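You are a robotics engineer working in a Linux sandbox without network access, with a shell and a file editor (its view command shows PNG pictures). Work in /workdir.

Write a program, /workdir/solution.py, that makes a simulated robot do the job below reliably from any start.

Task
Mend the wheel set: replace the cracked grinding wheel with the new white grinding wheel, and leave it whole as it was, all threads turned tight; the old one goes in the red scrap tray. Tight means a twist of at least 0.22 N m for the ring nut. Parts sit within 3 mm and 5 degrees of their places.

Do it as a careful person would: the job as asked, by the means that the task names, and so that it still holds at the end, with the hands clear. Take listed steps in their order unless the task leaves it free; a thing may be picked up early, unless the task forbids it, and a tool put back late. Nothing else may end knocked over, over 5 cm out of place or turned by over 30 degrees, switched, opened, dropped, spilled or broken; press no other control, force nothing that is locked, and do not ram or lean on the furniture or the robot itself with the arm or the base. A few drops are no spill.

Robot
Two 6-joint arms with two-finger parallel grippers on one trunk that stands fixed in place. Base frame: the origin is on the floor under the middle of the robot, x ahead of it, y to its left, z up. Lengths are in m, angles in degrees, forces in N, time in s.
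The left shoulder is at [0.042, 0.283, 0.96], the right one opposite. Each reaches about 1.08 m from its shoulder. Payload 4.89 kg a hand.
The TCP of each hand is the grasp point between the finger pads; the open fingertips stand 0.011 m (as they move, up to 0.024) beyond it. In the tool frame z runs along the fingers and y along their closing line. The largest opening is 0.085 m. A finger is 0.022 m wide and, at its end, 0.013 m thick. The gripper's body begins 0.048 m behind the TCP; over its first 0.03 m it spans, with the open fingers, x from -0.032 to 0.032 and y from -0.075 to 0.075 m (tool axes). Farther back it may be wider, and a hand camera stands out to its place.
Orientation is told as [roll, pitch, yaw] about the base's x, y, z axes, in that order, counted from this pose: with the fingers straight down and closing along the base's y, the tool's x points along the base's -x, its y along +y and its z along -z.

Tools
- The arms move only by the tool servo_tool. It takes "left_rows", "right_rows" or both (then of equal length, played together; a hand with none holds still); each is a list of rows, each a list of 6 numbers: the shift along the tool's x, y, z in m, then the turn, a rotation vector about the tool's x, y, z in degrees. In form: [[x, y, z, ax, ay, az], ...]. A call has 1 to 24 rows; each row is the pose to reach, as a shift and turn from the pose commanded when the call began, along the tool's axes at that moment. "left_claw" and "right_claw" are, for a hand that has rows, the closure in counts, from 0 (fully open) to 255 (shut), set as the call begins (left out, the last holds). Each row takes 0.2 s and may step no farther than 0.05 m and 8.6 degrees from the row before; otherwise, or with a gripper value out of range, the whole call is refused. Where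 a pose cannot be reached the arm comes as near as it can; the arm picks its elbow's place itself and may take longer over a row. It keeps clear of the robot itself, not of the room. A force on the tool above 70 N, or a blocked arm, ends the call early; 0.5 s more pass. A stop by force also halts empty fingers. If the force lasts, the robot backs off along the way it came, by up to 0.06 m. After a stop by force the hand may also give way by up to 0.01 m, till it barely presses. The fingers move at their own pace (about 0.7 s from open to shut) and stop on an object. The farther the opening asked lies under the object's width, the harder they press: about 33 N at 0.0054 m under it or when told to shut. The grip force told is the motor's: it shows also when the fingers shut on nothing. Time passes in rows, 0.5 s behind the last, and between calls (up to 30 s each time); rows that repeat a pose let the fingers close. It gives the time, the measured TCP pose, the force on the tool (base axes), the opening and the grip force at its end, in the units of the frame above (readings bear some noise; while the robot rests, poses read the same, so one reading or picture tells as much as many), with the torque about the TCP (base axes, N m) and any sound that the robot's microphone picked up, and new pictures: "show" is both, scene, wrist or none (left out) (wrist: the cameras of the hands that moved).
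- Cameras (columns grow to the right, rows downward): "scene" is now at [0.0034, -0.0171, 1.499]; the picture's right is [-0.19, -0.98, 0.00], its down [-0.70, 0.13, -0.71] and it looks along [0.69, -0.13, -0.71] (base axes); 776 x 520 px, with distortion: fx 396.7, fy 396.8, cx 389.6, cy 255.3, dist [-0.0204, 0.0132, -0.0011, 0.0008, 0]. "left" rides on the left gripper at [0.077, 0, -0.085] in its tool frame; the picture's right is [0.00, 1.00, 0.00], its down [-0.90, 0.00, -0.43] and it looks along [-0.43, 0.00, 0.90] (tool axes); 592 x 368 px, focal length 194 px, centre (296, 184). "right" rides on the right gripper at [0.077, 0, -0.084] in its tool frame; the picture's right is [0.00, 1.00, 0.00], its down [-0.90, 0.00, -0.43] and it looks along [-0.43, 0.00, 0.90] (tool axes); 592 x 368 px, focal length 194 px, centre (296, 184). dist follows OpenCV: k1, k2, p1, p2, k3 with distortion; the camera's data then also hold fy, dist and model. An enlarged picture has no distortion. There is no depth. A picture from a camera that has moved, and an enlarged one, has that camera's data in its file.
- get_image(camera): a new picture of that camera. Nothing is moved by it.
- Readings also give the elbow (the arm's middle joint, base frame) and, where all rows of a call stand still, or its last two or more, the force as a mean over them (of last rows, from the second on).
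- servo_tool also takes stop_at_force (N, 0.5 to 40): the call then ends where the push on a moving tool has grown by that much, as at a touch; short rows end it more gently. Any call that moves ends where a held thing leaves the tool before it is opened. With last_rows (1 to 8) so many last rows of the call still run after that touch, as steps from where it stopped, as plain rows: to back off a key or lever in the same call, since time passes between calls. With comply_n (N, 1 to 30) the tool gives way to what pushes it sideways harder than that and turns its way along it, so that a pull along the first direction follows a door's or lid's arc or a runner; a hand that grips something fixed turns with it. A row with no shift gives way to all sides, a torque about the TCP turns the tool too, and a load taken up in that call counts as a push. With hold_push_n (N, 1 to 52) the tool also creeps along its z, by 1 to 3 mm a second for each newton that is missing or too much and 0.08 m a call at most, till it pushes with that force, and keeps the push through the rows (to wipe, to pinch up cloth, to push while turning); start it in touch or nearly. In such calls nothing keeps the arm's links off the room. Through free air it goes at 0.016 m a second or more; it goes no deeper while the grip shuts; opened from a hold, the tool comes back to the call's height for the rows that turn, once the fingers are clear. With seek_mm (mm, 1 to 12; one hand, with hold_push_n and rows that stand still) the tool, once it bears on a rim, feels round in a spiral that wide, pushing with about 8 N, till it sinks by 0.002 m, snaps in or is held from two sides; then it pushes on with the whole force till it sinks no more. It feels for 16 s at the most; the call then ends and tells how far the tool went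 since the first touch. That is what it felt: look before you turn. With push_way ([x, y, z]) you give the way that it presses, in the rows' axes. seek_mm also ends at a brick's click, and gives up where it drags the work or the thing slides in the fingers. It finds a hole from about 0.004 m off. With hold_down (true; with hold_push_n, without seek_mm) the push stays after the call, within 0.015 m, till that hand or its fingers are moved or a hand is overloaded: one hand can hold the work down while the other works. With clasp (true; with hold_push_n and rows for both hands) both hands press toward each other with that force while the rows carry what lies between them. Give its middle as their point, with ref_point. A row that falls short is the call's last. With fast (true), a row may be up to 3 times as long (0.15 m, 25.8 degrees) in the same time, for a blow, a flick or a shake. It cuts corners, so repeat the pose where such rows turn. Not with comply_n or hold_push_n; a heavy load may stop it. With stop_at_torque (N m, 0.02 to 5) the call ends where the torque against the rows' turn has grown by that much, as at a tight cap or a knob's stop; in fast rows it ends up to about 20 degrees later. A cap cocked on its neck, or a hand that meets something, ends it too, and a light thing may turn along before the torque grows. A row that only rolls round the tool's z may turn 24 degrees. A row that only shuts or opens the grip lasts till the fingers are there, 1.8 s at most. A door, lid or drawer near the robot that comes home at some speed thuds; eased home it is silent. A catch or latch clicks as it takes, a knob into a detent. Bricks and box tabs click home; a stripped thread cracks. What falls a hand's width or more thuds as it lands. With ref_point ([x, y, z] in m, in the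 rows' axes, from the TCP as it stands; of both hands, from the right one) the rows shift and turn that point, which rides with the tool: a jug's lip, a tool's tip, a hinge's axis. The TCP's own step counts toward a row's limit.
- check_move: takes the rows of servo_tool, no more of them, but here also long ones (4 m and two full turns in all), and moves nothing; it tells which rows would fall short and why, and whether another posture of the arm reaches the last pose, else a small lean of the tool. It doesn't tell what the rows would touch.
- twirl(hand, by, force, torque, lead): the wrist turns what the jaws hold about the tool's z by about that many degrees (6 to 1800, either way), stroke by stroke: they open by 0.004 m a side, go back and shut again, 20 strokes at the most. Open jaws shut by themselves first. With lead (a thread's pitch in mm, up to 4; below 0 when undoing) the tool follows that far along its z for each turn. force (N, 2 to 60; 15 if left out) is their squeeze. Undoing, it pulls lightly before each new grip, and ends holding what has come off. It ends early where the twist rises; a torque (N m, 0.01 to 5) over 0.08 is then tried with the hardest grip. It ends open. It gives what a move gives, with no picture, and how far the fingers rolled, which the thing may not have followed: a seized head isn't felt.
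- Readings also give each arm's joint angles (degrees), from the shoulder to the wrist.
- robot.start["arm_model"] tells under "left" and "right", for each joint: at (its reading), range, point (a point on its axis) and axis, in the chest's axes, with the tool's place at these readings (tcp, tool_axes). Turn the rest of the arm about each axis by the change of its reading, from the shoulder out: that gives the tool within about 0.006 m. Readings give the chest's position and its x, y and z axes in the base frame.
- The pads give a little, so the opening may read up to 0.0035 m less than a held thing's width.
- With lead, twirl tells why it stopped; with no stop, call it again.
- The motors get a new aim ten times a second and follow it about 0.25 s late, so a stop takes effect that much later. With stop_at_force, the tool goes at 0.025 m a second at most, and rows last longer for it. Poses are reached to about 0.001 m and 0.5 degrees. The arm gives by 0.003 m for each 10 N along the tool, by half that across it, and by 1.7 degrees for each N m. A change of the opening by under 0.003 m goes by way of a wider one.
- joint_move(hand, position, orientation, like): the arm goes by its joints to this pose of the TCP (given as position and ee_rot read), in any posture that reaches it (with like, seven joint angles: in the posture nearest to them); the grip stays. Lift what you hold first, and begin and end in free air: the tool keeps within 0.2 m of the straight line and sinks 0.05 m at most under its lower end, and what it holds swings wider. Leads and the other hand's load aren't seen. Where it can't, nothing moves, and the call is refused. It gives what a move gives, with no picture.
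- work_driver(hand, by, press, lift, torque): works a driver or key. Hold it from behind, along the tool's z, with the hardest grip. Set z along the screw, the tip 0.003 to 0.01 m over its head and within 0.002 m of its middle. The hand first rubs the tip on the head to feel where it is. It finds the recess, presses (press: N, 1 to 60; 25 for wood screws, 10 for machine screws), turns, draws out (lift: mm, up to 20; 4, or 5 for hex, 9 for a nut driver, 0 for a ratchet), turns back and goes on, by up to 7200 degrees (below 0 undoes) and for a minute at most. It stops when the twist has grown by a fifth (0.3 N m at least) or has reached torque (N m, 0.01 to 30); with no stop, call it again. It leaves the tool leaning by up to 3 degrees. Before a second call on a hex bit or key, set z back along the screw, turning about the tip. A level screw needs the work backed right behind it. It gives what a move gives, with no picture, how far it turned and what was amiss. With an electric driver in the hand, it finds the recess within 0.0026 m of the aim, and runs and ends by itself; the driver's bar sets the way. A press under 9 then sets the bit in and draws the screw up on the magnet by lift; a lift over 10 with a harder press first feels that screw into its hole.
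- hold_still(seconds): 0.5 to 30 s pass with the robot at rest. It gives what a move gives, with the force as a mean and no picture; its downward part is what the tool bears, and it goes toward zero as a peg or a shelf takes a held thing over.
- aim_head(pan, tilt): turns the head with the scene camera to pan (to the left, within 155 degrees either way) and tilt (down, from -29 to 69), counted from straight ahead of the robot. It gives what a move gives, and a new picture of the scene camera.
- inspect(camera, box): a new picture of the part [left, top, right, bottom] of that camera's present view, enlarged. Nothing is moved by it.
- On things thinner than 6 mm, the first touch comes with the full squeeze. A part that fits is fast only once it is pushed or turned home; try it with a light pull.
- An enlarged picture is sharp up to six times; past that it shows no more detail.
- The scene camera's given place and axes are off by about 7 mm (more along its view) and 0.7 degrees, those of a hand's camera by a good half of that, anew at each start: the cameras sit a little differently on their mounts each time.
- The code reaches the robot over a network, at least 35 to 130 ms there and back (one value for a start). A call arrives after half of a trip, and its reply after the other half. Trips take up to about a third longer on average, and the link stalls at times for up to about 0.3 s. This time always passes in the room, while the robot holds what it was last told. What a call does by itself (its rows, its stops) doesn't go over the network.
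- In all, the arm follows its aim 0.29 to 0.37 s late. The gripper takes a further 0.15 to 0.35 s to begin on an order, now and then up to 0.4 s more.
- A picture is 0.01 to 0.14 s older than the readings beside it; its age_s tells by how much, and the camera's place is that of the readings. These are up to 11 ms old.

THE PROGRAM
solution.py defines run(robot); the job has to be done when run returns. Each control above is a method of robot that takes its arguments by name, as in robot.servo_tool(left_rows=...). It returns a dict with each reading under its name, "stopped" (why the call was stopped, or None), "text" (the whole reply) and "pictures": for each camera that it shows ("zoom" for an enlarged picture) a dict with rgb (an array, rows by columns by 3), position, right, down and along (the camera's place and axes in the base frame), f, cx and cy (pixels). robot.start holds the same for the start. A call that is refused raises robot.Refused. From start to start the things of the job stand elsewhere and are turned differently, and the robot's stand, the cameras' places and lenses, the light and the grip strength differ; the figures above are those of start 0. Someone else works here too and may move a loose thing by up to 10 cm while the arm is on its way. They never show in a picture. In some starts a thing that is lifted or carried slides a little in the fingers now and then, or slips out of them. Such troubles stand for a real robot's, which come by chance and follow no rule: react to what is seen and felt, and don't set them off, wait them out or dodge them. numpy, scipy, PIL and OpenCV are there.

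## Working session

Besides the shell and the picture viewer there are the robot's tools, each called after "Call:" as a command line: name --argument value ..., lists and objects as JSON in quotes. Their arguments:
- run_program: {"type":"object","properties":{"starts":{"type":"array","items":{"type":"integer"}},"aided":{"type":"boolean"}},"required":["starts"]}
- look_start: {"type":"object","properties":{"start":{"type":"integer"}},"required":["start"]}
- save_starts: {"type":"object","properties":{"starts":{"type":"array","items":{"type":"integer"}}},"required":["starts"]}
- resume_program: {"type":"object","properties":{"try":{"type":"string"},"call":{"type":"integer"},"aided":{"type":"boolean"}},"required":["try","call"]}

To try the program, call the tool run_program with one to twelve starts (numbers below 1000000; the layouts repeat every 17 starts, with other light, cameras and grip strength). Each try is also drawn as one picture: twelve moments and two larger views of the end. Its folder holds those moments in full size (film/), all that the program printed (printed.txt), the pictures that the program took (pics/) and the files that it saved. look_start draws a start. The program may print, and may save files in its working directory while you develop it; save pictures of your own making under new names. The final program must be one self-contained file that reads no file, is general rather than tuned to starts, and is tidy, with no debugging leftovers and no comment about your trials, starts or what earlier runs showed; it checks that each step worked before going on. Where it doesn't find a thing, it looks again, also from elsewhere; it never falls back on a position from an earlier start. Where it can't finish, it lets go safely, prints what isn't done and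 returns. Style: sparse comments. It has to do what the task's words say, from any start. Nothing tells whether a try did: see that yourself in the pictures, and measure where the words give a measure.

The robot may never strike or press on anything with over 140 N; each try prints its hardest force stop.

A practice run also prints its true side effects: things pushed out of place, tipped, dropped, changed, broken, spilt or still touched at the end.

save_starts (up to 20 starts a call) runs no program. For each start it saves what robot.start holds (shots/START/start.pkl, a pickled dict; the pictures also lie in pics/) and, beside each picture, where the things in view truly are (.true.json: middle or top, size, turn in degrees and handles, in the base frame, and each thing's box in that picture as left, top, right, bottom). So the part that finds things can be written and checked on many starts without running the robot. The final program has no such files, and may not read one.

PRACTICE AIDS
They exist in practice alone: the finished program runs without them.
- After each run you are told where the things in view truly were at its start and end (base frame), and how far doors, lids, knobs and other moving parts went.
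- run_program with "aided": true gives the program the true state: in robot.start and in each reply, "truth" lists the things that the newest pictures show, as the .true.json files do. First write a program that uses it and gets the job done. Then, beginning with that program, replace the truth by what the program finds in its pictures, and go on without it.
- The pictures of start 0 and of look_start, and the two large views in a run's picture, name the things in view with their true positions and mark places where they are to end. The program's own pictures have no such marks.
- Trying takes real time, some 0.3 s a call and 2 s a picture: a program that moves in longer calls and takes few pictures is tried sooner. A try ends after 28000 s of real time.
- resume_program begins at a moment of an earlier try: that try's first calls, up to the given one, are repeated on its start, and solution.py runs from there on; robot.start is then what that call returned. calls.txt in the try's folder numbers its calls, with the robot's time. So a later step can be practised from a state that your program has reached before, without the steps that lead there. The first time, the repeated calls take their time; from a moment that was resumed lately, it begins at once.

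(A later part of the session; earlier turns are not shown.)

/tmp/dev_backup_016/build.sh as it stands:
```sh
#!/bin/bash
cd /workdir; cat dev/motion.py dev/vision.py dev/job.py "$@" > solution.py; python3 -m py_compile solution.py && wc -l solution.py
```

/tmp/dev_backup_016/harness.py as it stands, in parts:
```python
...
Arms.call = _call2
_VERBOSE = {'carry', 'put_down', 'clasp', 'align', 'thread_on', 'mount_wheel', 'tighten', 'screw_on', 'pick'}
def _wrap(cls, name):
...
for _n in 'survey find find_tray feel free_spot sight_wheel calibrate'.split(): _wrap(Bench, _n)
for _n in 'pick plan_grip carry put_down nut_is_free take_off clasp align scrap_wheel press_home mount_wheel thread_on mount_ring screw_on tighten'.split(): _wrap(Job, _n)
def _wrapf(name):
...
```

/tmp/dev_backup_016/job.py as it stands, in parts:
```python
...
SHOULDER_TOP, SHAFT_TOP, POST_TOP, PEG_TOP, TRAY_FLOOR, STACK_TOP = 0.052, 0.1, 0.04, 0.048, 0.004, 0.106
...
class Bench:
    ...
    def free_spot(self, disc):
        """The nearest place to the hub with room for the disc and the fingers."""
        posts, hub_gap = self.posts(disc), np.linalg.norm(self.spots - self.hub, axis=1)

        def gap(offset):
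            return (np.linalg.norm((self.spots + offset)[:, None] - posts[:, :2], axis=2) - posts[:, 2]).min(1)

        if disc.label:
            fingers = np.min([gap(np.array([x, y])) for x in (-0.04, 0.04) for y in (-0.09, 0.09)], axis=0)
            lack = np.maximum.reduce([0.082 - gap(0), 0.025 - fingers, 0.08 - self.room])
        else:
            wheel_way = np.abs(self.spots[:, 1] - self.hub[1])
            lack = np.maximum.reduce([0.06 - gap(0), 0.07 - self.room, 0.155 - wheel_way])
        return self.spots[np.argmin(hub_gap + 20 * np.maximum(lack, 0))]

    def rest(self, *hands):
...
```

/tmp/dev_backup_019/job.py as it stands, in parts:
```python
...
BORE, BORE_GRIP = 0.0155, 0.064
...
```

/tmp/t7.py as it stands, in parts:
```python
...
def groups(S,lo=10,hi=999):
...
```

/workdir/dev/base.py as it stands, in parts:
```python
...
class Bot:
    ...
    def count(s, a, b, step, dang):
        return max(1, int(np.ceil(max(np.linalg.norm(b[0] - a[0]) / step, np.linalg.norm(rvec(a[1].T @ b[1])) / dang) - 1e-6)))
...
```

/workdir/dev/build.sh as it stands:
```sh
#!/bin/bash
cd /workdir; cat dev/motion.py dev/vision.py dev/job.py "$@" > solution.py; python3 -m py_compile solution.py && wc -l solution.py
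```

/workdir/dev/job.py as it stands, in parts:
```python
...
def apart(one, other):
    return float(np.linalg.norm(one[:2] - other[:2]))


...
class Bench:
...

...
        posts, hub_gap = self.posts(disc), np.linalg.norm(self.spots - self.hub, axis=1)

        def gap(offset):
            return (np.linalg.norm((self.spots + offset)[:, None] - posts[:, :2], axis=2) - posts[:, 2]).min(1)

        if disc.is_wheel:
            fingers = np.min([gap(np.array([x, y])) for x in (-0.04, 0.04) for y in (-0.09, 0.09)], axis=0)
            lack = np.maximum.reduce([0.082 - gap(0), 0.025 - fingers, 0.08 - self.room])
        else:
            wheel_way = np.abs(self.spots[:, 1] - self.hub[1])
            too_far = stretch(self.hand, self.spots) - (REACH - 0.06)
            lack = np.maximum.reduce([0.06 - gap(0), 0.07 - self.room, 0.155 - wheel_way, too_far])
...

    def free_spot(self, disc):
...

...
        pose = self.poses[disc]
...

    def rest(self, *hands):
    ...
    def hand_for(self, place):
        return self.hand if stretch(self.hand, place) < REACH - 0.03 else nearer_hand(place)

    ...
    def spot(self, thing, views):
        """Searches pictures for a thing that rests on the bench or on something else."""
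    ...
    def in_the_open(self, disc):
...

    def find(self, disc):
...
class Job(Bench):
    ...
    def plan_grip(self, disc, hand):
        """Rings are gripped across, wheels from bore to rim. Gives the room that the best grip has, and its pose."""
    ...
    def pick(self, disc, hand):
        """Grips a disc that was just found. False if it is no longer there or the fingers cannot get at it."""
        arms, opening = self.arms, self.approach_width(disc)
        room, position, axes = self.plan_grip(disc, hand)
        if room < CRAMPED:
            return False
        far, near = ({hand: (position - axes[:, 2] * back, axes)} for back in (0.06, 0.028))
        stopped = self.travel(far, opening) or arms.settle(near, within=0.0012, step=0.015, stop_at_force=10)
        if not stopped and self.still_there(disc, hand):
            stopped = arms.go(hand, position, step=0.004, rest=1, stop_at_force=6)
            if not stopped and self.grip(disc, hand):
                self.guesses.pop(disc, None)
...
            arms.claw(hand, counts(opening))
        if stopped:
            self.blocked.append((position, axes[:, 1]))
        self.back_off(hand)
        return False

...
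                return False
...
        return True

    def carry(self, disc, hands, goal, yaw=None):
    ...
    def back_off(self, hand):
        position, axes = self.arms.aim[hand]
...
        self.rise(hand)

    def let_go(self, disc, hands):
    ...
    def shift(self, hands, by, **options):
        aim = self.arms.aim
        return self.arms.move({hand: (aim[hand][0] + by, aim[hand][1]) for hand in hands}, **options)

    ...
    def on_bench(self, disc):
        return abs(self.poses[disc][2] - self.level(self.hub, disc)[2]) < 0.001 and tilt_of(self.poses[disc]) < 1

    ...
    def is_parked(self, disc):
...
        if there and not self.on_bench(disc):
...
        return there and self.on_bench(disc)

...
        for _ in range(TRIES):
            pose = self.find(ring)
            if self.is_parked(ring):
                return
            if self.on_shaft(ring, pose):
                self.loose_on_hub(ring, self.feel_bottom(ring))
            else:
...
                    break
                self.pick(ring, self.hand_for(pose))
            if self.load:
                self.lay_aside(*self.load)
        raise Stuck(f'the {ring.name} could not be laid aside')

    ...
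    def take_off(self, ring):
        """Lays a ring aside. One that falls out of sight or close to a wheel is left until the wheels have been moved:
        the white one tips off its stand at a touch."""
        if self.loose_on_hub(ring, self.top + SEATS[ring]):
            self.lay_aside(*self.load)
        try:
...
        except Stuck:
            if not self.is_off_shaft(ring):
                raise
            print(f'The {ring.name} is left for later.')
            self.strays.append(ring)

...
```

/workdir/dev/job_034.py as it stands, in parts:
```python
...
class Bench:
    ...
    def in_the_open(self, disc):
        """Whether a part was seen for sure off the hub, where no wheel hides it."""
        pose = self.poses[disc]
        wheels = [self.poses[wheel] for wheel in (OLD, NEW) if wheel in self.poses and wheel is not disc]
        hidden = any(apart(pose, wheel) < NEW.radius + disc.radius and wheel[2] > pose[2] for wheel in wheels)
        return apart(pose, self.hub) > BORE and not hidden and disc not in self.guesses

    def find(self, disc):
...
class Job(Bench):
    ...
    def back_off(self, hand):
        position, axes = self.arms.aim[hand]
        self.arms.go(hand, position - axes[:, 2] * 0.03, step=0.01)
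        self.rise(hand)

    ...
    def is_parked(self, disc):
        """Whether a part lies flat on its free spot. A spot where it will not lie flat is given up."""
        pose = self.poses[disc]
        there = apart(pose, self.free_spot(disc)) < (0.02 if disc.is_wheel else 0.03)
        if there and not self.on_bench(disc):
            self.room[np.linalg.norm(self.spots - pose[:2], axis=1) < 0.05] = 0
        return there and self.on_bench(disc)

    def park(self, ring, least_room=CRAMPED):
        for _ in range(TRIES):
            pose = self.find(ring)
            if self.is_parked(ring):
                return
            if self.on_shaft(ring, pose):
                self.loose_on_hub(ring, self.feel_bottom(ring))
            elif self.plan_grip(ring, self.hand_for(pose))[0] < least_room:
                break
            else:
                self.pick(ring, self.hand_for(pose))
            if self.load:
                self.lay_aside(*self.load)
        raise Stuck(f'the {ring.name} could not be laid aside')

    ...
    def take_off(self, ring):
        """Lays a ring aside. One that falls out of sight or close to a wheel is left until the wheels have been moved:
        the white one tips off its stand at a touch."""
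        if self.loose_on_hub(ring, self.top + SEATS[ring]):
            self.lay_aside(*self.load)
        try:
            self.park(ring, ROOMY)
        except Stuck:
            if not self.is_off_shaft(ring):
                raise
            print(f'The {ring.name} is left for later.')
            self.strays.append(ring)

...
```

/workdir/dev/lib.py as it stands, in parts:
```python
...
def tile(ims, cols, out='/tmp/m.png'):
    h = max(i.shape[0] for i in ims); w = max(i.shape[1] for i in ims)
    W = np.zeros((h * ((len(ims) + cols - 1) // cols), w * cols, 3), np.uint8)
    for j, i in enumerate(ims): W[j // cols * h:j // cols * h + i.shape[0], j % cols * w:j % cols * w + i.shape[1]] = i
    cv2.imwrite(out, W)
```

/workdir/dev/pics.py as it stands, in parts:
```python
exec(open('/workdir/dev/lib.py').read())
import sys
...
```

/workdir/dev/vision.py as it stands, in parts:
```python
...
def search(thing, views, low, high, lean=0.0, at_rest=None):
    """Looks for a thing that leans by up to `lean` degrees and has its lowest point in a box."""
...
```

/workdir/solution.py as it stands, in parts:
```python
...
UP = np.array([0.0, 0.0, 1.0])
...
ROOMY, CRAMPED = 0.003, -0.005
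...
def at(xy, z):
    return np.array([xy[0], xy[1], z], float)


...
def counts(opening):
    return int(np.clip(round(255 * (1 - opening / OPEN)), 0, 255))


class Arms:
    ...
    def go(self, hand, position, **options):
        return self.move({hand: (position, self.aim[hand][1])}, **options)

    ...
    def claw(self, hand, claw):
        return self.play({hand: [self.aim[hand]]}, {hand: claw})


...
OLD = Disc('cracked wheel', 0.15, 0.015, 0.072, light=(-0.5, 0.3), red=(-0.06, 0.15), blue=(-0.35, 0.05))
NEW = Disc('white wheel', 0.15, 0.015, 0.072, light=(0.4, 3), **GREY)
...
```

```bash
cd /workdir; cp dev/job.py dev/job_034.py; python3 - <<'E'
p='dev/job.py'; s=open(p).read()
def rep(a,b):
    global s
    assert s.count(a)==1,(a,s.count(a)); s=s.replace(a,b)
rep('''    def free_spot(self, disc):
        """The nearest place to the hub with room for the disc and the fingers."""
''','''    def spot_costs(self, disc):
        """Rates the spots on the bench: best is one near the hub with room for the disc and the fingers."""
''')
rep('''        return self.spots[np.argmin(hub_gap + 20 * np.maximum(lack, 0))]
''','''        return hub_gap + 20 * np.maximum(lack, 0)

    def free_spot(self, disc):
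        return self.spots[np.argmin(self.spot_costs(disc))]

    def way_out(self, disc):
        """The level shift that takes a part out from under a wheel or the hub's shoulder. Both lift off at a pull."""
        pose = self.poses[disc]
        roofs = [(self.poses[wheel], wheel.radius) for wheel in (OLD, NEW) if wheel in self.poses]
        for roof, radius in roofs + [(at(self.hub, self.top + SHOULDER_TOP - 0.005), 0.027)]:
            lack = radius + disc.radius + 0.004 - apart(pose, roof)
            if lack > 0 and roof[2] > pose[2] + 0.004:
                return at(pose[:2] - roof[:2], 0) / max(apart(pose, roof), 0.001) * (lack + 0.008)
        return np.zeros(3)
''')
rep('''        """Whether a part was seen for sure off the hub, where no wheel hides it."""
        pose = self.poses[disc]
        wheels = [self.poses[wheel] for wheel in (OLD, NEW) if wheel in self.poses and wheel is not disc]
        hidden = any(apart(pose, wheel) < NEW.radius + disc.radius and wheel[2] > pose[2] for wheel in wheels)
        return apart(pose, self.hub) > BORE and not hidden and disc not in self.guesses
''','''        """Whether a part was seen for sure off the hub, where nothing hides it."""
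        return apart(self.poses[disc], self.hub) > BORE and not self.way_out(disc).any() and disc not in self.guesses
''')
rep('''                self.guesses.pop(disc, None)
                return True
            arms.claw(hand, counts(opening))
        if stopped:
            self.blocked.append((position, axes[:, 1]))
        self.back_off(hand)
        return False
''','''                self.guesses.pop(disc, None)
                return self.draw_out(disc, hand)
            arms.claw(hand, counts(opening))
        if stopped:
            self.blocked.append((position, axes[:, 1]))
        self.back_off(hand)
        return False

    def draw_out(self, disc, hand):
        """Brings a gripped disc to where it can be lifted. False if it stuck and was let go."""
        way = self.way_out(disc)
        if way.any():
            way += UP * 0.002
            if self.shift([hand], way, step=0.004, rest=1, stop_at_force=6):
                self.let_go(disc, [hand])
                return False
            self.poses[disc] = self.poses[disc] + np.r_[way, 0, 0, 0]
        return True
''')
rep('''        self.arms.go(hand, position - axes[:, 2] * 0.03, step=0.01)
''','''        self.arms.go(hand, position - axes[:, 2] * 0.06, step=0.01)
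''')
rep('''        """Whether a part lies flat on its free spot. A spot where it will not lie flat is given up."""
        pose = self.poses[disc]
        there = apart(pose, self.free_spot(disc)) < (0.02 if disc.is_wheel else 0.03)
        if there and not self.on_bench(disc):
            self.room[np.linalg.norm(self.spots - pose[:2], axis=1) < 0.05] = 0
        return there and self.on_bench(disc)

    def park(self, ring, least_room=CRAMPED):
''','''        """Whether a part lies flat on one of the best spots. A spot where it will not lie flat is given up."""
        costs, off = self.spot_costs(disc), np.linalg.norm(self.spots - self.poses[disc][:2], axis=1)
        there = costs[off < (0.015 if disc.is_wheel else 0.025)].min(initial=np.inf) < costs.min() + 0.05
        if there and not self.on_bench(disc):
            self.room[off < 0.05] = 0
        return there and self.on_bench(disc)

    def park(self, ring, wary=False):
        """Lays a ring on a free spot. If wary, it is fetched only from where there is plenty of room."""
''')
rep('''            elif self.plan_grip(ring, self.hand_for(pose))[0] < least_room:
                break
            else:
                self.pick(ring, self.hand_for(pose))
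''','''            else:
                room = self.plan_grip(ring, self.hand_for(pose))[0]
                if room < CRAMPED or wary and (room < ROOMY or self.way_out(ring).any()):
                    break
                self.pick(ring, self.hand_for(pose))
''')
rep('''            self.park(ring, ROOMY)
''','''            self.park(ring, wary=True)
''')
open(p,'w').write(s)
E
sed -i "s/'pick plan_grip carry/'pick draw_out is_parked plan_grip carry/; s/'screw_on', 'pick'}/'screw_on', 'pick', 'draw_out', 'nut_is_free'}/" dev/harness.py
dev/build.sh; python3 dev/lint.py; awk 'length>120' solution.py; dev/build.sh dev/harness.py dev/hook.py
```

```text
1375 solution.py
undefined []
unused globals [None, '_', 'run']
unused attrs {'yellow'}
sag {'poses'}
outline {'ups'}
1455 solution.py
```

```bash
cd /workdir; for f in runs/*/trace.txt; do grep -q "=> screw_on True" $f || continue; python3 - $f <<'E'
import sys,re
L=open(sys.argv[1]).read().split('\n')
i=max(k for k,l in enumerate(L) if l.strip().startswith('screw_on'))
j=max(k for k,l in enumerate(L) if '=> screw_on True' in l)
before=[l for l in L[:i] if 'TRUTH ring nut' in l][-1].split()
during=[l.split()[-3].strip(']')+':'+l.split()[-2] for l in L[i:j] if 'TRUTH ring nut' in l]
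stop=[re.search(r' y(-?\d+) .*Tz(\S+)',l).groups() for l in L[i:j] if 'torque grew' in l]
n=sum(1 for l in L[i:j] if ' y-1' in l and re.search(r' g[1-9]\d ',l))
print(sys.argv[1].split('/')[1],'before',before[-2],during,stop,'strokes',n,'fails',sum('=> screw_on False' in l for l in L))
E
done | tail -70
```

```text
019_start8 before 138.0 ['0.823:17.0', '0.819:16.0'] [('75', '-0.32')] strokes 0 fails 0
020_start30 before -165.0 ['0.823:75.0', '0.819:74.0'] [('71', '-0.34')] strokes 0 fails 0
020_start31 before 150.0 ['0.823:31.0', '0.819:30.0'] [('72', '-0.33')] strokes 0 fails 0
020_start32 before 105.0 ['0.823:-15.0', '0.819:-15.0'] [('71', '-0.34')] strokes 0 fails 0
020_start33 before 150.0 ['0.823:29.0', '0.819:30.0'] [('71', '-0.31')] strokes 0 fails 0
020_start34 before 145.0 ['0.823:25.0', '0.819:24.0'] [('74', '-0.16')] strokes 0 fails 0
020_start35 before -145.0 ['0.823:95.0', '0.819:95.0'] [('68', '-0.30')] strokes 0 fails 0
020_start36 before 135.0 ['0.823:15.0', '0.819:15.0'] [('73', '-0.32')] strokes 0 fails 0
020_start37 before 143.0 ['0.823:23.0', '0.819:23.0'] [('73', '-0.24')] strokes 0 fails 0
020_start38 before 134.0 ['0.823:15.0'] [('70', '-0.37')] strokes 0 fails 0
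020_start40 before 151.0 ['0.823:32.0', '0.819:32.0'] [('70', '-0.34')] strokes 0 fails 0
020_start41 before 171.0 ['0.823:50.0', '0.819:48.0'] [('72', '-0.43')] strokes 0 fails 0
021_start43 before 157.0 ['0.823:38.0', '0.819:39.0'] [('65', '-0.28')] strokes 5 fails 0
021_start44 before 149.0 ['0.823:29.0', '0.819:29.0'] [('72', '-0.29')] strokes 5 fails 0
021_start46 before 173.0 ['0.823:53.0', '0.819:52.0'] [('72', '-0.06')] strokes 5 fails 0
021_start47 before 152.0 ['0.823:32.0', '0.819:31.0'] [('72', '-0.34')] strokes 5 fails 0
021_start48 before 148.0 ['0.823:28.0', '0.819:28.0'] [('71', '-0.31')] strokes 5 fails 0
021_start49 before 135.0 ['0.823:15.0', '0.819:15.0'] [('69', '-0.35')] strokes 5 fails 0
021_start50 before 149.0 ['0.823:29.0', '0.819:28.0'] [('74', '-0.33')] strokes 5 fails 0
021_start53 before -105.0 ['0.823:134.0', '0.819:134.0'] [('72', '-0.32')] strokes 5 fails 0
022_start52 before 136.0 ['0.823:16.0', '0.819:15.0'] [('73', '-0.36')] strokes 5 fails 0
022_start54 before 135.0 ['0.823:15.0', '0.819:15.0'] [('72', '-0.34')] strokes 5 fails 0
022_start55 before -165.0 ['0.823:75.0', '0.819:75.0'] [('72', '-0.31')] strokes 5 fails 0
022_start56 before 151.0 ['0.823:31.0', '0.819:30.0'] [('73', '-0.35')] strokes 5 fails 0
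022_start57 before 150.0 ['0.823:30.0', '0.819:29.0'] [('72', '-0.36')] strokes 5 fails 0
022_start58 before 146.0 ['0.823:26.0', '0.819:26.0'] [('75', '-0.17')] strokes 5 fails 0
022_start59 before 149.0 ['0.823:29.0', '0.819:29.0'] [('71', '-0.30')] strokes 5 fails 0
022_start60 before 152.0 ['0.823:32.0', '0.819:32.0'] [('72', '-0.34')] strokes 5 fails 0
022_start61 before 127.0 ['0.823:7.0', '0.819:7.0'] [('72', '-0.24')] strokes 5 fails 0
022_start62 before 150.0 ['0.823:30.0', '0.819:30.0'] [('72', '-0.33')] strokes 5 fails 0
022_start63 before 136.0 ['0.823:16.0', '0.819:16.0'] [('72', '-0.35')] strokes 5 fails 0
027_start45 before 151.0 ['0.823:31.0', '0.819:30.0'] [('72', '-0.33')] strokes 5 fails 0
027_start65 before 151.0 ['0.823:32.0', '0.819:31.0'] [('72', '-0.32')] strokes 5 fails 0
027_start66 before 45.0 ['0.823:-75.0', '0.819:-76.0'] [('72', '-0.33')] strokes 5 fails 0
027_start68 before -151.0 ['0.823:88.0', '0.819:88.0'] [('73', '-0.33')] strokes 5 fails 0
027_start69 before 30.0 ['0.823:-90.0', '0.819:-90.0'] [('71', '-0.32')] strokes 5 fails 0
027_start70 before 149.0 ['0.823:30.0', '0.819:29.0'] [('72', '-0.37')] strokes 5 fails 0
027_start71 before 148.0 ['0.823:28.0', '0.819:28.0'] [('71', '-0.35')] strokes 5 fails 0
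027_start73 before 148.0 ['0.823:27.0', '0.819:28.0'] [('71', '-0.31')] strokes 5 fails 0
027_start74 before 152.0 ['0.823:32.0', '0.819:32.0'] [('71', '-0.34')] strokes 5 fails 0
028_start64 before 164.0 ['0.823:45.0', '0.819:45.0'] [('67', '-0.34')] strokes 5 fails 0
028_start67 before 135.0 ['0.823:15.0', '0.819:15.0'] [('72', '-0.34')] strokes 5 fails 0
028_start72 before -45.0 ['0.823:-165.0', '0.819:-165.0'] [('72', '-0.35')] strokes 5 fails 0
029_start75 before 25.0 ['0.823:-95.0', '0.819:-95.0'] [('73', '-0.22')] strokes 5 fails 0
029_start76 before 151.0 ['0.823:30.0', '0.819:30.0'] [('70', '-0.34')] strokes 5 fails 0
029_start77 before 148.0 ['0.823:28.0', '0.819:28.0'] [('71', '-0.29')] strokes 5 fails 0
029_start78 before 151.0 ['0.823:31.0', '0.819:31.0'] [('73', '-0.31')] strokes 5 fails 0
029_start80 before 15.0 ['0.823:-105.0', '0.819:-106.0'] [('71', '-0.34')] strokes 5 fails 0
029_start81 before 155.0 ['0.823:35.0', '0.819:35.0'] [('70', '-0.38')] strokes 5 fails 0
029_start82 before -41.0 ['0.823:-162.0', '0.819:-162.0'] [('73', '-0.09')] strokes 5 fails 0
032_start112 before 146.0 ['0.823:26.0', '0.819:26.0'] [('71', '-0.38')] strokes 5 fails 0
032_start113 before 68.0 ['0.823:-52.0', '0.819:-52.0'] [('71', '-0.31')] strokes 5 fails 0
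032_start117 before -164.0 ['0.823:76.0', '0.819:75.0'] [('74', '-0.34')] strokes 5 fails 0
032_start118 before 148.0 ['0.823:28.0', '0.819:27.0'] [('73', '-0.21')] strokes 5 fails 0
032_start121 before 156.0 ['0.823:36.0', '0.819:36.0'] [('71', '-0.37')] strokes 5 fails 0
032_start122 before -149.0 ['0.823:91.0', '0.819:91.0'] [('72', '-0.32')] strokes 5 fails 0
032_start123 before 149.0 ['0.823:30.0', '0.819:29.0'] [('71', '-0.36')] strokes 5 fails 0
032_start70 before 169.0 ['0.823:46.0', '0.819:44.0'] [('76', '-0.30')] strokes 5 fails 0
032_start73 before 165.0 ['0.823:45.0', '0.819:45.0'] [('71', '-0.31')] strokes 5 fails 0
032_start79 before 37.0 ['0.823:-83.0', '0.819:-82.0'] [('70', '-0.21')] strokes 5 fails 0
033_start71 before 135.0 ['0.823:15.0', '0.819:15.0'] [('74', '-0.29')] strokes 5 fails 0
033_start72 before 150.0 ['0.823:30.0', '0.819:29.0'] [('71', '-0.30')] strokes 5 fails 0
033_start74 before 150.0 ['0.823:30.0', '0.819:31.0'] [('70', '-0.34')] strokes 5 fails 0
033_start76 before 152.0 ['0.823:33.0', '0.819:32.0'] [('72', '-0.34')] strokes 5 fails 0
033_start78 before 155.0 ['0.823:35.0', '0.819:35.0'] [('70', '-0.36')] strokes 5 fails 0
033_start80 before 150.0 ['0.823:30.0', '0.819:30.0'] [('71', '-0.34')] strokes 5 fails 0
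037_start126 before 150.0 ['0.823:30.0', '0.819:30.0'] [('70', '-0.36')] strokes 5 fails 0
037_start128 before 146.0 ['0.823:26.0', '0.819:25.0'] [('73', '-0.24')] strokes 5 fails 0
037_start129 before 150.0 ['0.823:29.0', '0.819:28.0'] [('73', '-0.30')] strokes 5 fails 0
037_start131 before 160.0 ['0.823:40.0', '0.819:40.0'] [('70', '-0.24')] strokes 5 fails 0Traceback (most recent call last):
  File "<stdin>", line 7, in <module>
AttributeError: 'NoneType' object has no attribute 'groups'
```

Call:
run_program --starts '[144,136]' --aided true

```text
start 144: the program ran to its end; ended at 1245 s after 571 calls; force stops 0; side effects: none; picture: runs/039_start144/film.png
truly, at the start (base frame, m): wheel hub middle [0.868, -0.07, 0.791], turned -90.0 degrees; white grinding wheel middle [0.868, -0.31, 0.767], turned -90.0 degrees; wheel flange middle [0.868, -0.07, 0.793], turned -90.0 degrees; spacer ring middle [0.868, -0.07, 0.805], turned -90.0 degrees; ring nut middle [0.868, -0.07, 0.819], turned -90.0 degrees; cracked grinding wheel middle [0.868, -0.07, 0.779], turned -90.0 degrees; wheel scrap top [0.868, 0.19, 0.724], turned -90.0 degrees; red scrap tray middle [0.868, 0.19, 0.735], turned -90.0 degrees
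truly, at the end (base frame, m): wheel hub middle [0.868, -0.07, 0.791], turned -87.0 degrees; white grinding wheel middle [0.868, -0.07, 0.779], turned -87.0 degrees; wheel flange middle [0.868, -0.07, 0.793], turned -83.0 degrees; spacer ring middle [0.868, -0.07, 0.805], turned 7.0 degrees; ring nut middle [0.868, -0.07, 0.819], turned 20.0 degrees; cracked grinding wheel middle [0.867, 0.188, 0.731], turned -84.0 degrees; wheel scrap top [0.868, 0.19, 0.724], turned -90.0 degrees
The spacer ring has slipped from the grip.
The ring nut has slipped from the grip.
The ring nut has slipped from the grip.
The ring nut has slipped from the grip.
The white wheel is on, the ring nut is tight and the cracked wheel is in the tray.
undo torque [-0.08, -0.19, -0.37, -0.36, -0.32, -0.29, -0.2, -0.18, -0.14, -0.11, -0.06, -0.08, -0.06, -0.04, -0.06, -0.05]
calls 571 pics 111 time 1244.6

start 136: the program ran to its end; ended at 1085 s after 522 calls; force stops 0; side effects: none; picture: runs/039_start136/film.png
truly, at the start (base frame, m): wheel hub middle [0.818, -0.07, 0.791], turned -90.0 degrees; white grinding wheel middle [0.818, -0.31, 0.767], turned -90.0 degrees; wheel flange middle [0.818, -0.07, 0.793], turned -90.0 degrees; spacer ring middle [0.818, -0.07, 0.805], turned -90.0 degrees; ring nut middle [0.818, -0.07, 0.819], turned -90.0 degrees; cracked grinding wheel middle [0.818, -0.07, 0.779], turned -90.0 degrees; wheel scrap top [0.818, 0.19, 0.724], turned -90.0 degrees; red scrap tray middle [0.818, 0.19, 0.735], turned -90.0 degrees
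truly, at the end (base frame, m): wheel hub middle [0.818, -0.07, 0.791], turned -87.0 degrees; white grinding wheel middle [0.818, -0.07, 0.779], turned -88.0 degrees; wheel flange middle [0.818, -0.07, 0.793], turned -81.0 degrees; spacer ring middle [0.818, -0.07, 0.805], turned -84.0 degrees; ring nut middle [0.818, -0.07, 0.819], turned 4.0 degrees; cracked grinding wheel middle [0.816, 0.188, 0.731], turned -89.0 degrees; wheel scrap top [0.818, 0.19, 0.724], turned -90.0 degrees
The clasp on the white wheel did not hold.
The flange has slipped from the grip.
The white wheel is on, the ring nut is tight and the cracked wheel is in the tray.
undo torque [-0.05, -0.07, -0.3, -0.18, -0.02, -0.13, -0.37, -0.34, -0.19, -0.28, -0.23, -0.2, -0.13, -0.07, -0.04, -0.02]
calls 522 pics 93 time 1084.7
```

```bash
cd /workdir; python3 - <<'E'
exec(open('/workdir/dev/lib.py').read())
R='/workdir/runs/038_start144/pics/'
ims=[]
for n in ('036_zoom','439_zoom','541_zoom','634_zoom','784_zoom'):
    im=cv2.imread(R+n+'.png'); h,w=im.shape[:2]; s=w/592
    c=im[int(115*s):int(205*s), int(240*s):int(345*s)]; c=cv2.resize(c,(525,450),interpolation=cv2.INTER_CUBIC); cv2.putText(c,n,(4,18),0,0.6,(0,255,255),2); ims.append(c)
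for n in ('455_right','709_right','545_right','639_right'):
    im=cv2.imread(R+n+'.png'); c=im[130:280,208:383]; c=cv2.resize(c,(525,450),interpolation=cv2.INTER_CUBIC); cv2.putText(c,n,(4,18),0,0.6,(0,255,255),2); ims.append(c)
    print(n, json.load(open(R+n+'.json')))
tile(ims,3)
E
grep -h -A30 "^ *thread_on ring nut" runs/039_start144/trace.txt | sed 's/^ *//' | grep -v "pic " | cut -c1-170 | tail -40
```

```text
455_right {'position': [0.7919, -0.0674, 0.9377], 'right': [-0.0041, 1.0, -0.0019], 'down': [0.904, 0.0046, 0.4276], 'along': [0.4276, 0.0, -0.904], 'f': 194.0, 'cx': 296.0, 'cy': 184.0, 'age_s': 0.054}
709_right {'position': [0.7918, -0.0676, 0.9371], 'right': [-0.0033, 1.0, -0.0001], 'down': [0.9033, 0.003, 0.429], 'along': [0.429, 0.0013, -0.9033], 'f': 194.0, 'cx': 296.0, 'cy': 184.0, 'age_s': 0.055}
545_right {'position': [0.7664, -0.0696, 1.0435], 'right': [-0.0002, 1.0, 0.0036], 'down': [0.9027, -0.0013, 0.4303], 'along': [0.4303, 0.0034, -0.9027], 'f': 194.0, 'cx': 296.0, 'cy': 184.0, 'age_s': 0.054}
639_right {'position': [0.7653, -0.0668, 1.0418], 'right': [0.0022, 1.0, -0.0013], 'down': [0.9015, -0.0014, 0.4328], 'along': [0.4328, -0.0022, -0.9015], 'f': 194.0, 'cx': 296.0, 'cy': 184.0, 'age_s': 0.032}
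pick ring nut right
plan_grip ring nut right
=> plan_grip (0.0099, [0.7872, -0.1933, 0.7426], .) 
c450 t1026 r [0.7856, -0.194, 0.8703] y0 F[0.0, 0.0, 0.0] Tz-0.01 g0 w0.0721 
c451 t1030 r [0.7859, -0.1929, 0.8016] y0 F[-0.0, 0.0, 0.0] Tz0.01 g0 w0.0721 
c452 t1031 r [0.7869, -0.1929, 0.8025] y0 F[0.0, -0.0, 0.0] Tz-0.01 g0 w0.0721 
c453 t1033 r [0.7879, -0.1945, 0.7696] y0 F[0.0, -0.0, -0.0] Tz-0.03 g0 w0.0721 
c454 t1035 r [0.7879, -0.1927, 0.7706] y0 F[-0.0, 0.0, -0.0] Tz-0.01 g0 w0.0721 
still_there ring nut right
--
thread_on ring nut
carry ring nut (right) [0.868, -0.0691, 0.8252] t0.0 0
TRUTH ring nut [0.787, -0.191, 0.75] 154.0 0
c458 t1041 r [0.787, -0.1906, 0.7659] y0 F[-1.0, -1.0, -2.0] Tz0.03 g34 w0.0501 
TRUTH ring nut [0.869, -0.068, 0.836] 154.0 0
c459 t1045 r [0.869, -0.0677, 0.8525] y0 F[-0.0, 0.0, -1.0] Tz-0.01 g34 w0.0501 
=> carry True 
in_hand ring nut
fit_edges ring nut [0.8699, -0.0672, 0.8357] t0.2 err [0.9, 0.8, -0.3] tilt 0
support ring nut 0.9861 
=> in_hand ([0.869, -0.0677, 0.8371] t0.1, [0.8699, -0.0677, 0.8357] t0.2) err [0.0, 0.3, 1.1] tilt 0err [0.9, 0.3, -0.3] tilt 0
c461 t1047 r [0.8683, -0.068, 0.8531] y0 F[-0.0, -0.0, -2.0] Tz0.01 g34 w0.0501 
c462 t1048 r [0.8671, -0.0691, 0.8528] y0 F[0.0, 0.0, -1.0] Tz0.00 g33 w0.0501 
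TRUTH ring nut [0.868, -0.07, 0.826] 154.0 0
c463 t1050 r [0.8676, -0.0697, 0.842] y0 F[-0.0, -2.0, -3.0] Tz-0.01 g34 w0.0501 in row 6 (right hand): the force on the tool changed by as much as 
c464 t1052 r [0.8676, -0.0697, 0.842] y0 F[0.0, -0.0, -1.0] Tz-0.01 g0 w0.0653 
=> thread_on True 
=> bring_ring True 
screw_on 0.8177
c465 t1054 r [0.8673, -0.0696, 0.8415] y120 F[-0.0, 1.0, 0.0] Tz-0.03 g0 w0.0653 
c466 t1055 r [0.8686, -0.0696, 0.8404] y120 F[0.0, 0.0, 0.0] Tz-0.04 g0 w0.0653 
c467 t1056 r [0.8674, -0.0685, 0.8415] y120 F[-0.0, 0.0, 0.0] Tz0.03 g0 w0.0653 
c468 t1058 r [0.8672, -0.0695, 0.8417] y120 F[-0.0, 0.0, 0.0] Tz0.02 g0 w0.0653 
c469 t1059 r [0.8683, -0.0694, 0.8406] y120 F[-0.0, -0.0, 0.0] Tz-0.01 g0 w0.0653 
c470 t1061 r [0.8681, -0.0696, 0.8408] y120 F[-1.0, -1.0, 0.0] Tz-0.01 g34 w0.0500 
c471 t1062 r [0.8683, -0.0695, 0.8408] y120 F[-3.0, -3.0, 3.0] Tz0.01 g33 w0.0500 
c472 t1067 r [0.8682, -0.0696, 0.8395] y-120 F[-0.0, -1.0, 3.0] Tz0.07 g33 w0.0500 
nut_is_free 
c473 t1069 r [0.8682, -0.0695, 0.8395] y-120 F[0.0, -3.0, -0.0] Tz0.02 g34 w0.0500 
c474 t1070 r [0.8682, -0.0695, 0.8395] y-120 F[-2.0, -4.0, 2.0] Tz0.00 g34 w0.0500 
```

View /tmp/m.png

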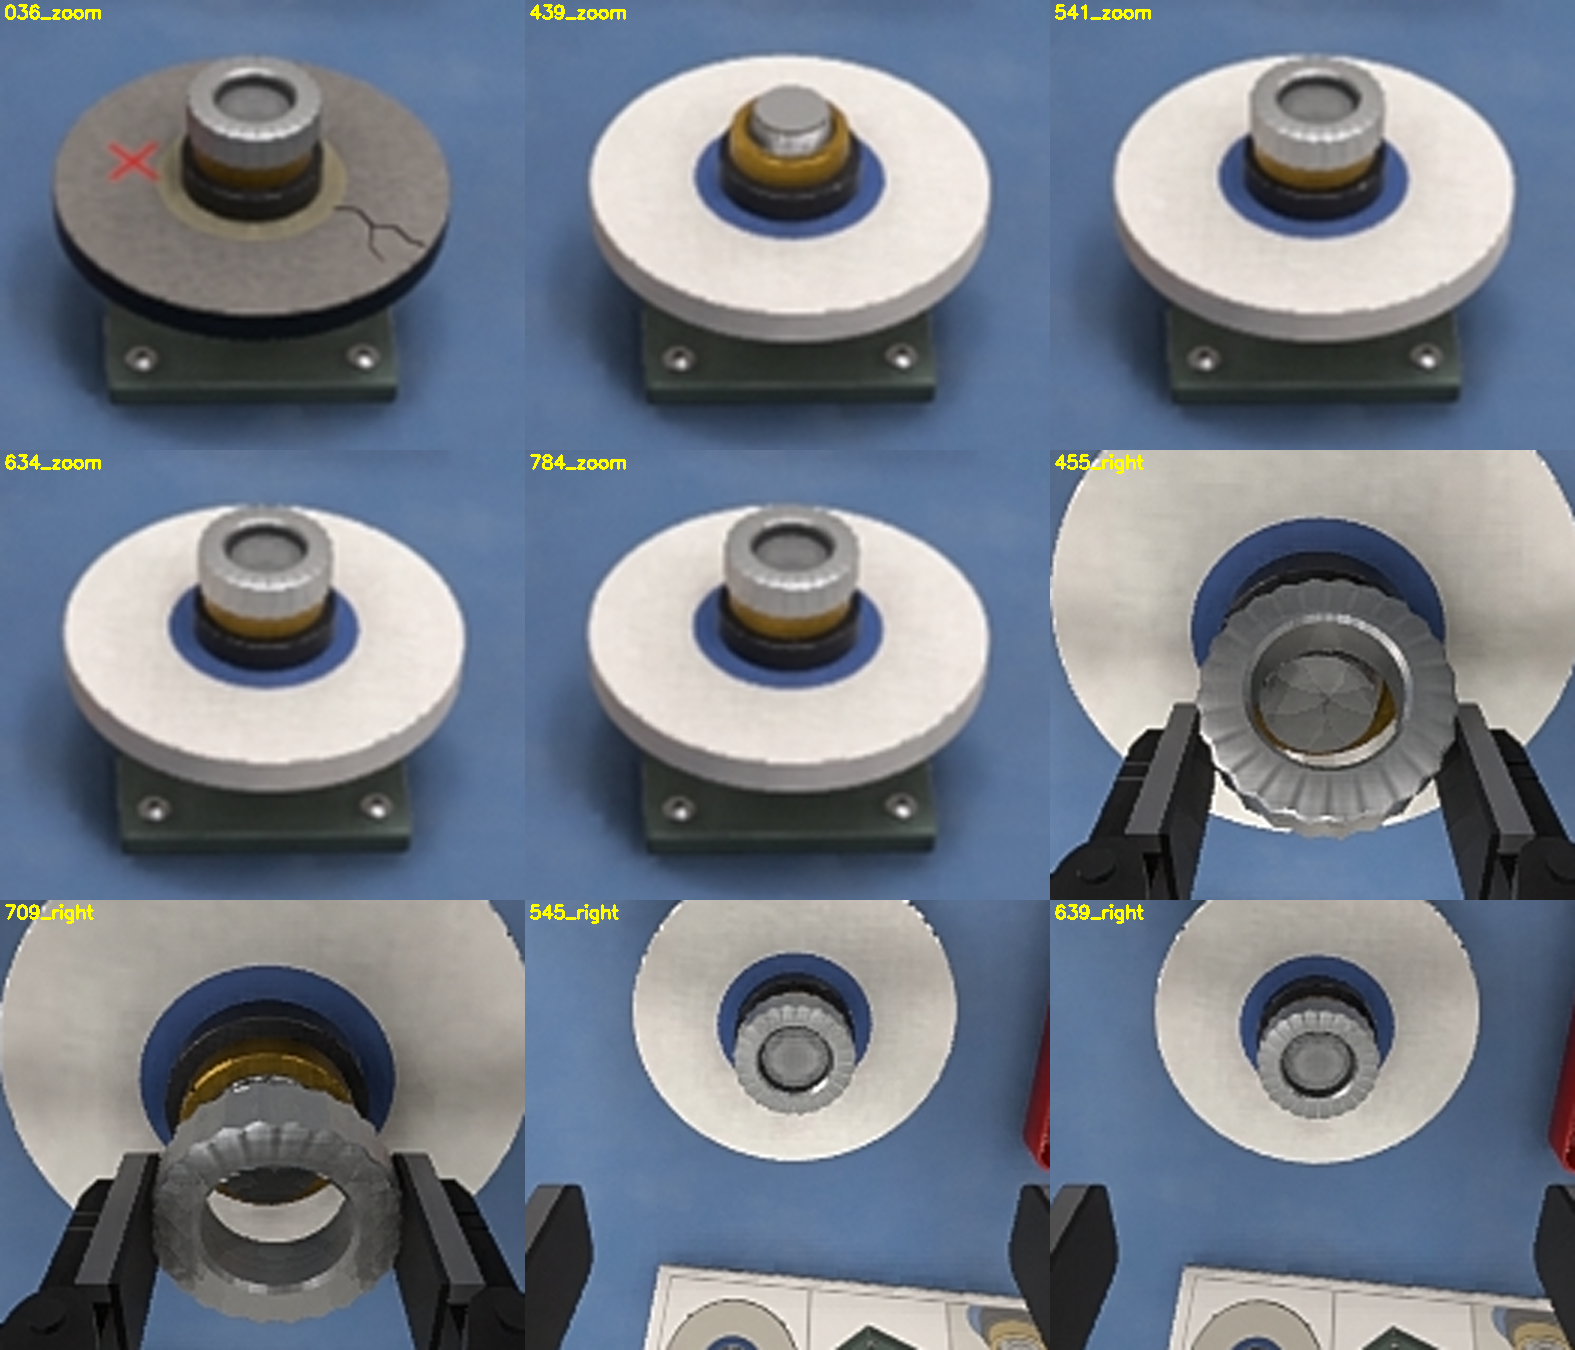

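```bash
cd /workdir; ls dev; cat dev/build.sh; wc -l dev/job.py dev/motion.py dev/vision.py solution.py; diff dev/job_034.py dev/job.py
```

```text
aided1.py
base.py
build.sh
data.py
harness.py
hide.py
hook.py
inj.sh
inject.py
inject_wheel.py
job.py
job_027.py
job_032.py
job_034.py
kin.py
lib.py
lint.py
measure.py
mont.py
motion.py
pics.py
show.py
solution_023.py
solution_030.py
solution_034.py
t_head.py
tr.sh
vision.py
#!/bin/bash
cd /workdir; cat dev/motion.py dev/vision.py dev/job.py "$@" > solution.py; python3 -m py_compile solution.py && wc -l solution.py
   909 dev/job.py
   174 dev/motion.py
   292 dev/vision.py
  1455 solution.py
  2830 total
98,99c98,99
<     def free_spot(self, disc):
<         """The nearest place to the hub with room for the disc and the fingers."""
---
>     def spot_costs(self, disc):
>         """Rates the spots on the bench: best is one near the hub with room for the disc and the fingers."""
112c112,125
<         return self.spots[np.argmin(hub_gap + 20 * np.maximum(lack, 0))]
---
>         return hub_gap + 20 * np.maximum(lack, 0)
> 
>     def free_spot(self, disc):
>         return self.spots[np.argmin(self.spot_costs(disc))]
> 
>     def way_out(self, disc):
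>         """The level shift that takes a part out from under a wheel or the hub's shoulder. Both lift off at a pull."""
>         pose = self.poses[disc]
>         roofs = [(self.poses[wheel], wheel.radius) for wheel in (OLD, NEW) if wheel in self.poses]
>         for roof, radius in roofs + [(at(self.hub, self.top + SHOULDER_TOP - 0.005), 0.027)]:
>             lack = radius + disc.radius + 0.004 - apart(pose, roof)
>             if lack > 0 and roof[2] > pose[2] + 0.004:
>                 return at(pose[:2] - roof[:2], 0) / max(apart(pose, roof), 0.001) * (lack + 0.008)
>         return np.zeros(3)
253,257c266,267
<         """Whether a part was seen for sure off the hub, where no wheel hides it."""
<         pose = self.poses[disc]
<         wheels = [self.poses[wheel] for wheel in (OLD, NEW) if wheel in self.poses and wheel is not disc]
<         hidden = any(apart(pose, wheel) < NEW.radius + disc.radius and wheel[2] > pose[2] for wheel in wheels)
<         return apart(pose, self.hub) > BORE and not hidden and disc not in self.guesses
---
>         """Whether a part was seen for sure off the hub, where nothing hides it."""
>         return apart(self.poses[disc], self.hub) > BORE and not self.way_out(disc).any() and disc not in self.guesses
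440c450
<                 return True
---
>                 return self.draw_out(disc, hand)
446a457,467
>     def draw_out(self, disc, hand):
>         """Brings a gripped disc to where it can be lifted. False if it stuck and was let go."""
>         way = self.way_out(disc)
>         if way.any():
>             way += UP * 0.002
>             if self.shift([hand], way, step=0.004, rest=1, stop_at_force=6):
>                 self.let_go(disc, [hand])
>                 return False
>             self.poses[disc] = self.poses[disc] + np.r_[way, 0, 0, 0]
>         return True
> 
485c506
<         self.arms.go(hand, position - axes[:, 2] * 0.03, step=0.01)
---
>         self.arms.go(hand, position - axes[:, 2] * 0.06, step=0.01)
583,585c604,606
<         """Whether a part lies flat on its free spot. A spot where it will not lie flat is given up."""
<         pose = self.poses[disc]
<         there = apart(pose, self.free_spot(disc)) < (0.02 if disc.is_wheel else 0.03)
---
>         """Whether a part lies flat on one of the best spots. A spot where it will not lie flat is given up."""
>         costs, off = self.spot_costs(disc), np.linalg.norm(self.spots - self.poses[disc][:2], axis=1)
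>         there = costs[off < (0.015 if disc.is_wheel else 0.025)].min(initial=np.inf) < costs.min() + 0.05
587c608
<             self.room[np.linalg.norm(self.spots - pose[:2], axis=1) < 0.05] = 0
---
>             self.room[off < 0.05] = 0
590c611,612
<     def park(self, ring, least_room=CRAMPED):
---
>     def park(self, ring, wary=False):
>         """Lays a ring on a free spot. If wary, it is fetched only from where there is plenty of room."""
597,598d618
<             elif self.plan_grip(ring, self.hand_for(pose))[0] < least_room:
<                 break
599a620,622
>                 room = self.plan_grip(ring, self.hand_for(pose))[0]
>                 if room < CRAMPED or wary and (room < ROOMY or self.way_out(ring).any()):
>                     break
615c638
<             self.park(ring, ROOMY)
---
>             self.park(ring, wary=True)
```

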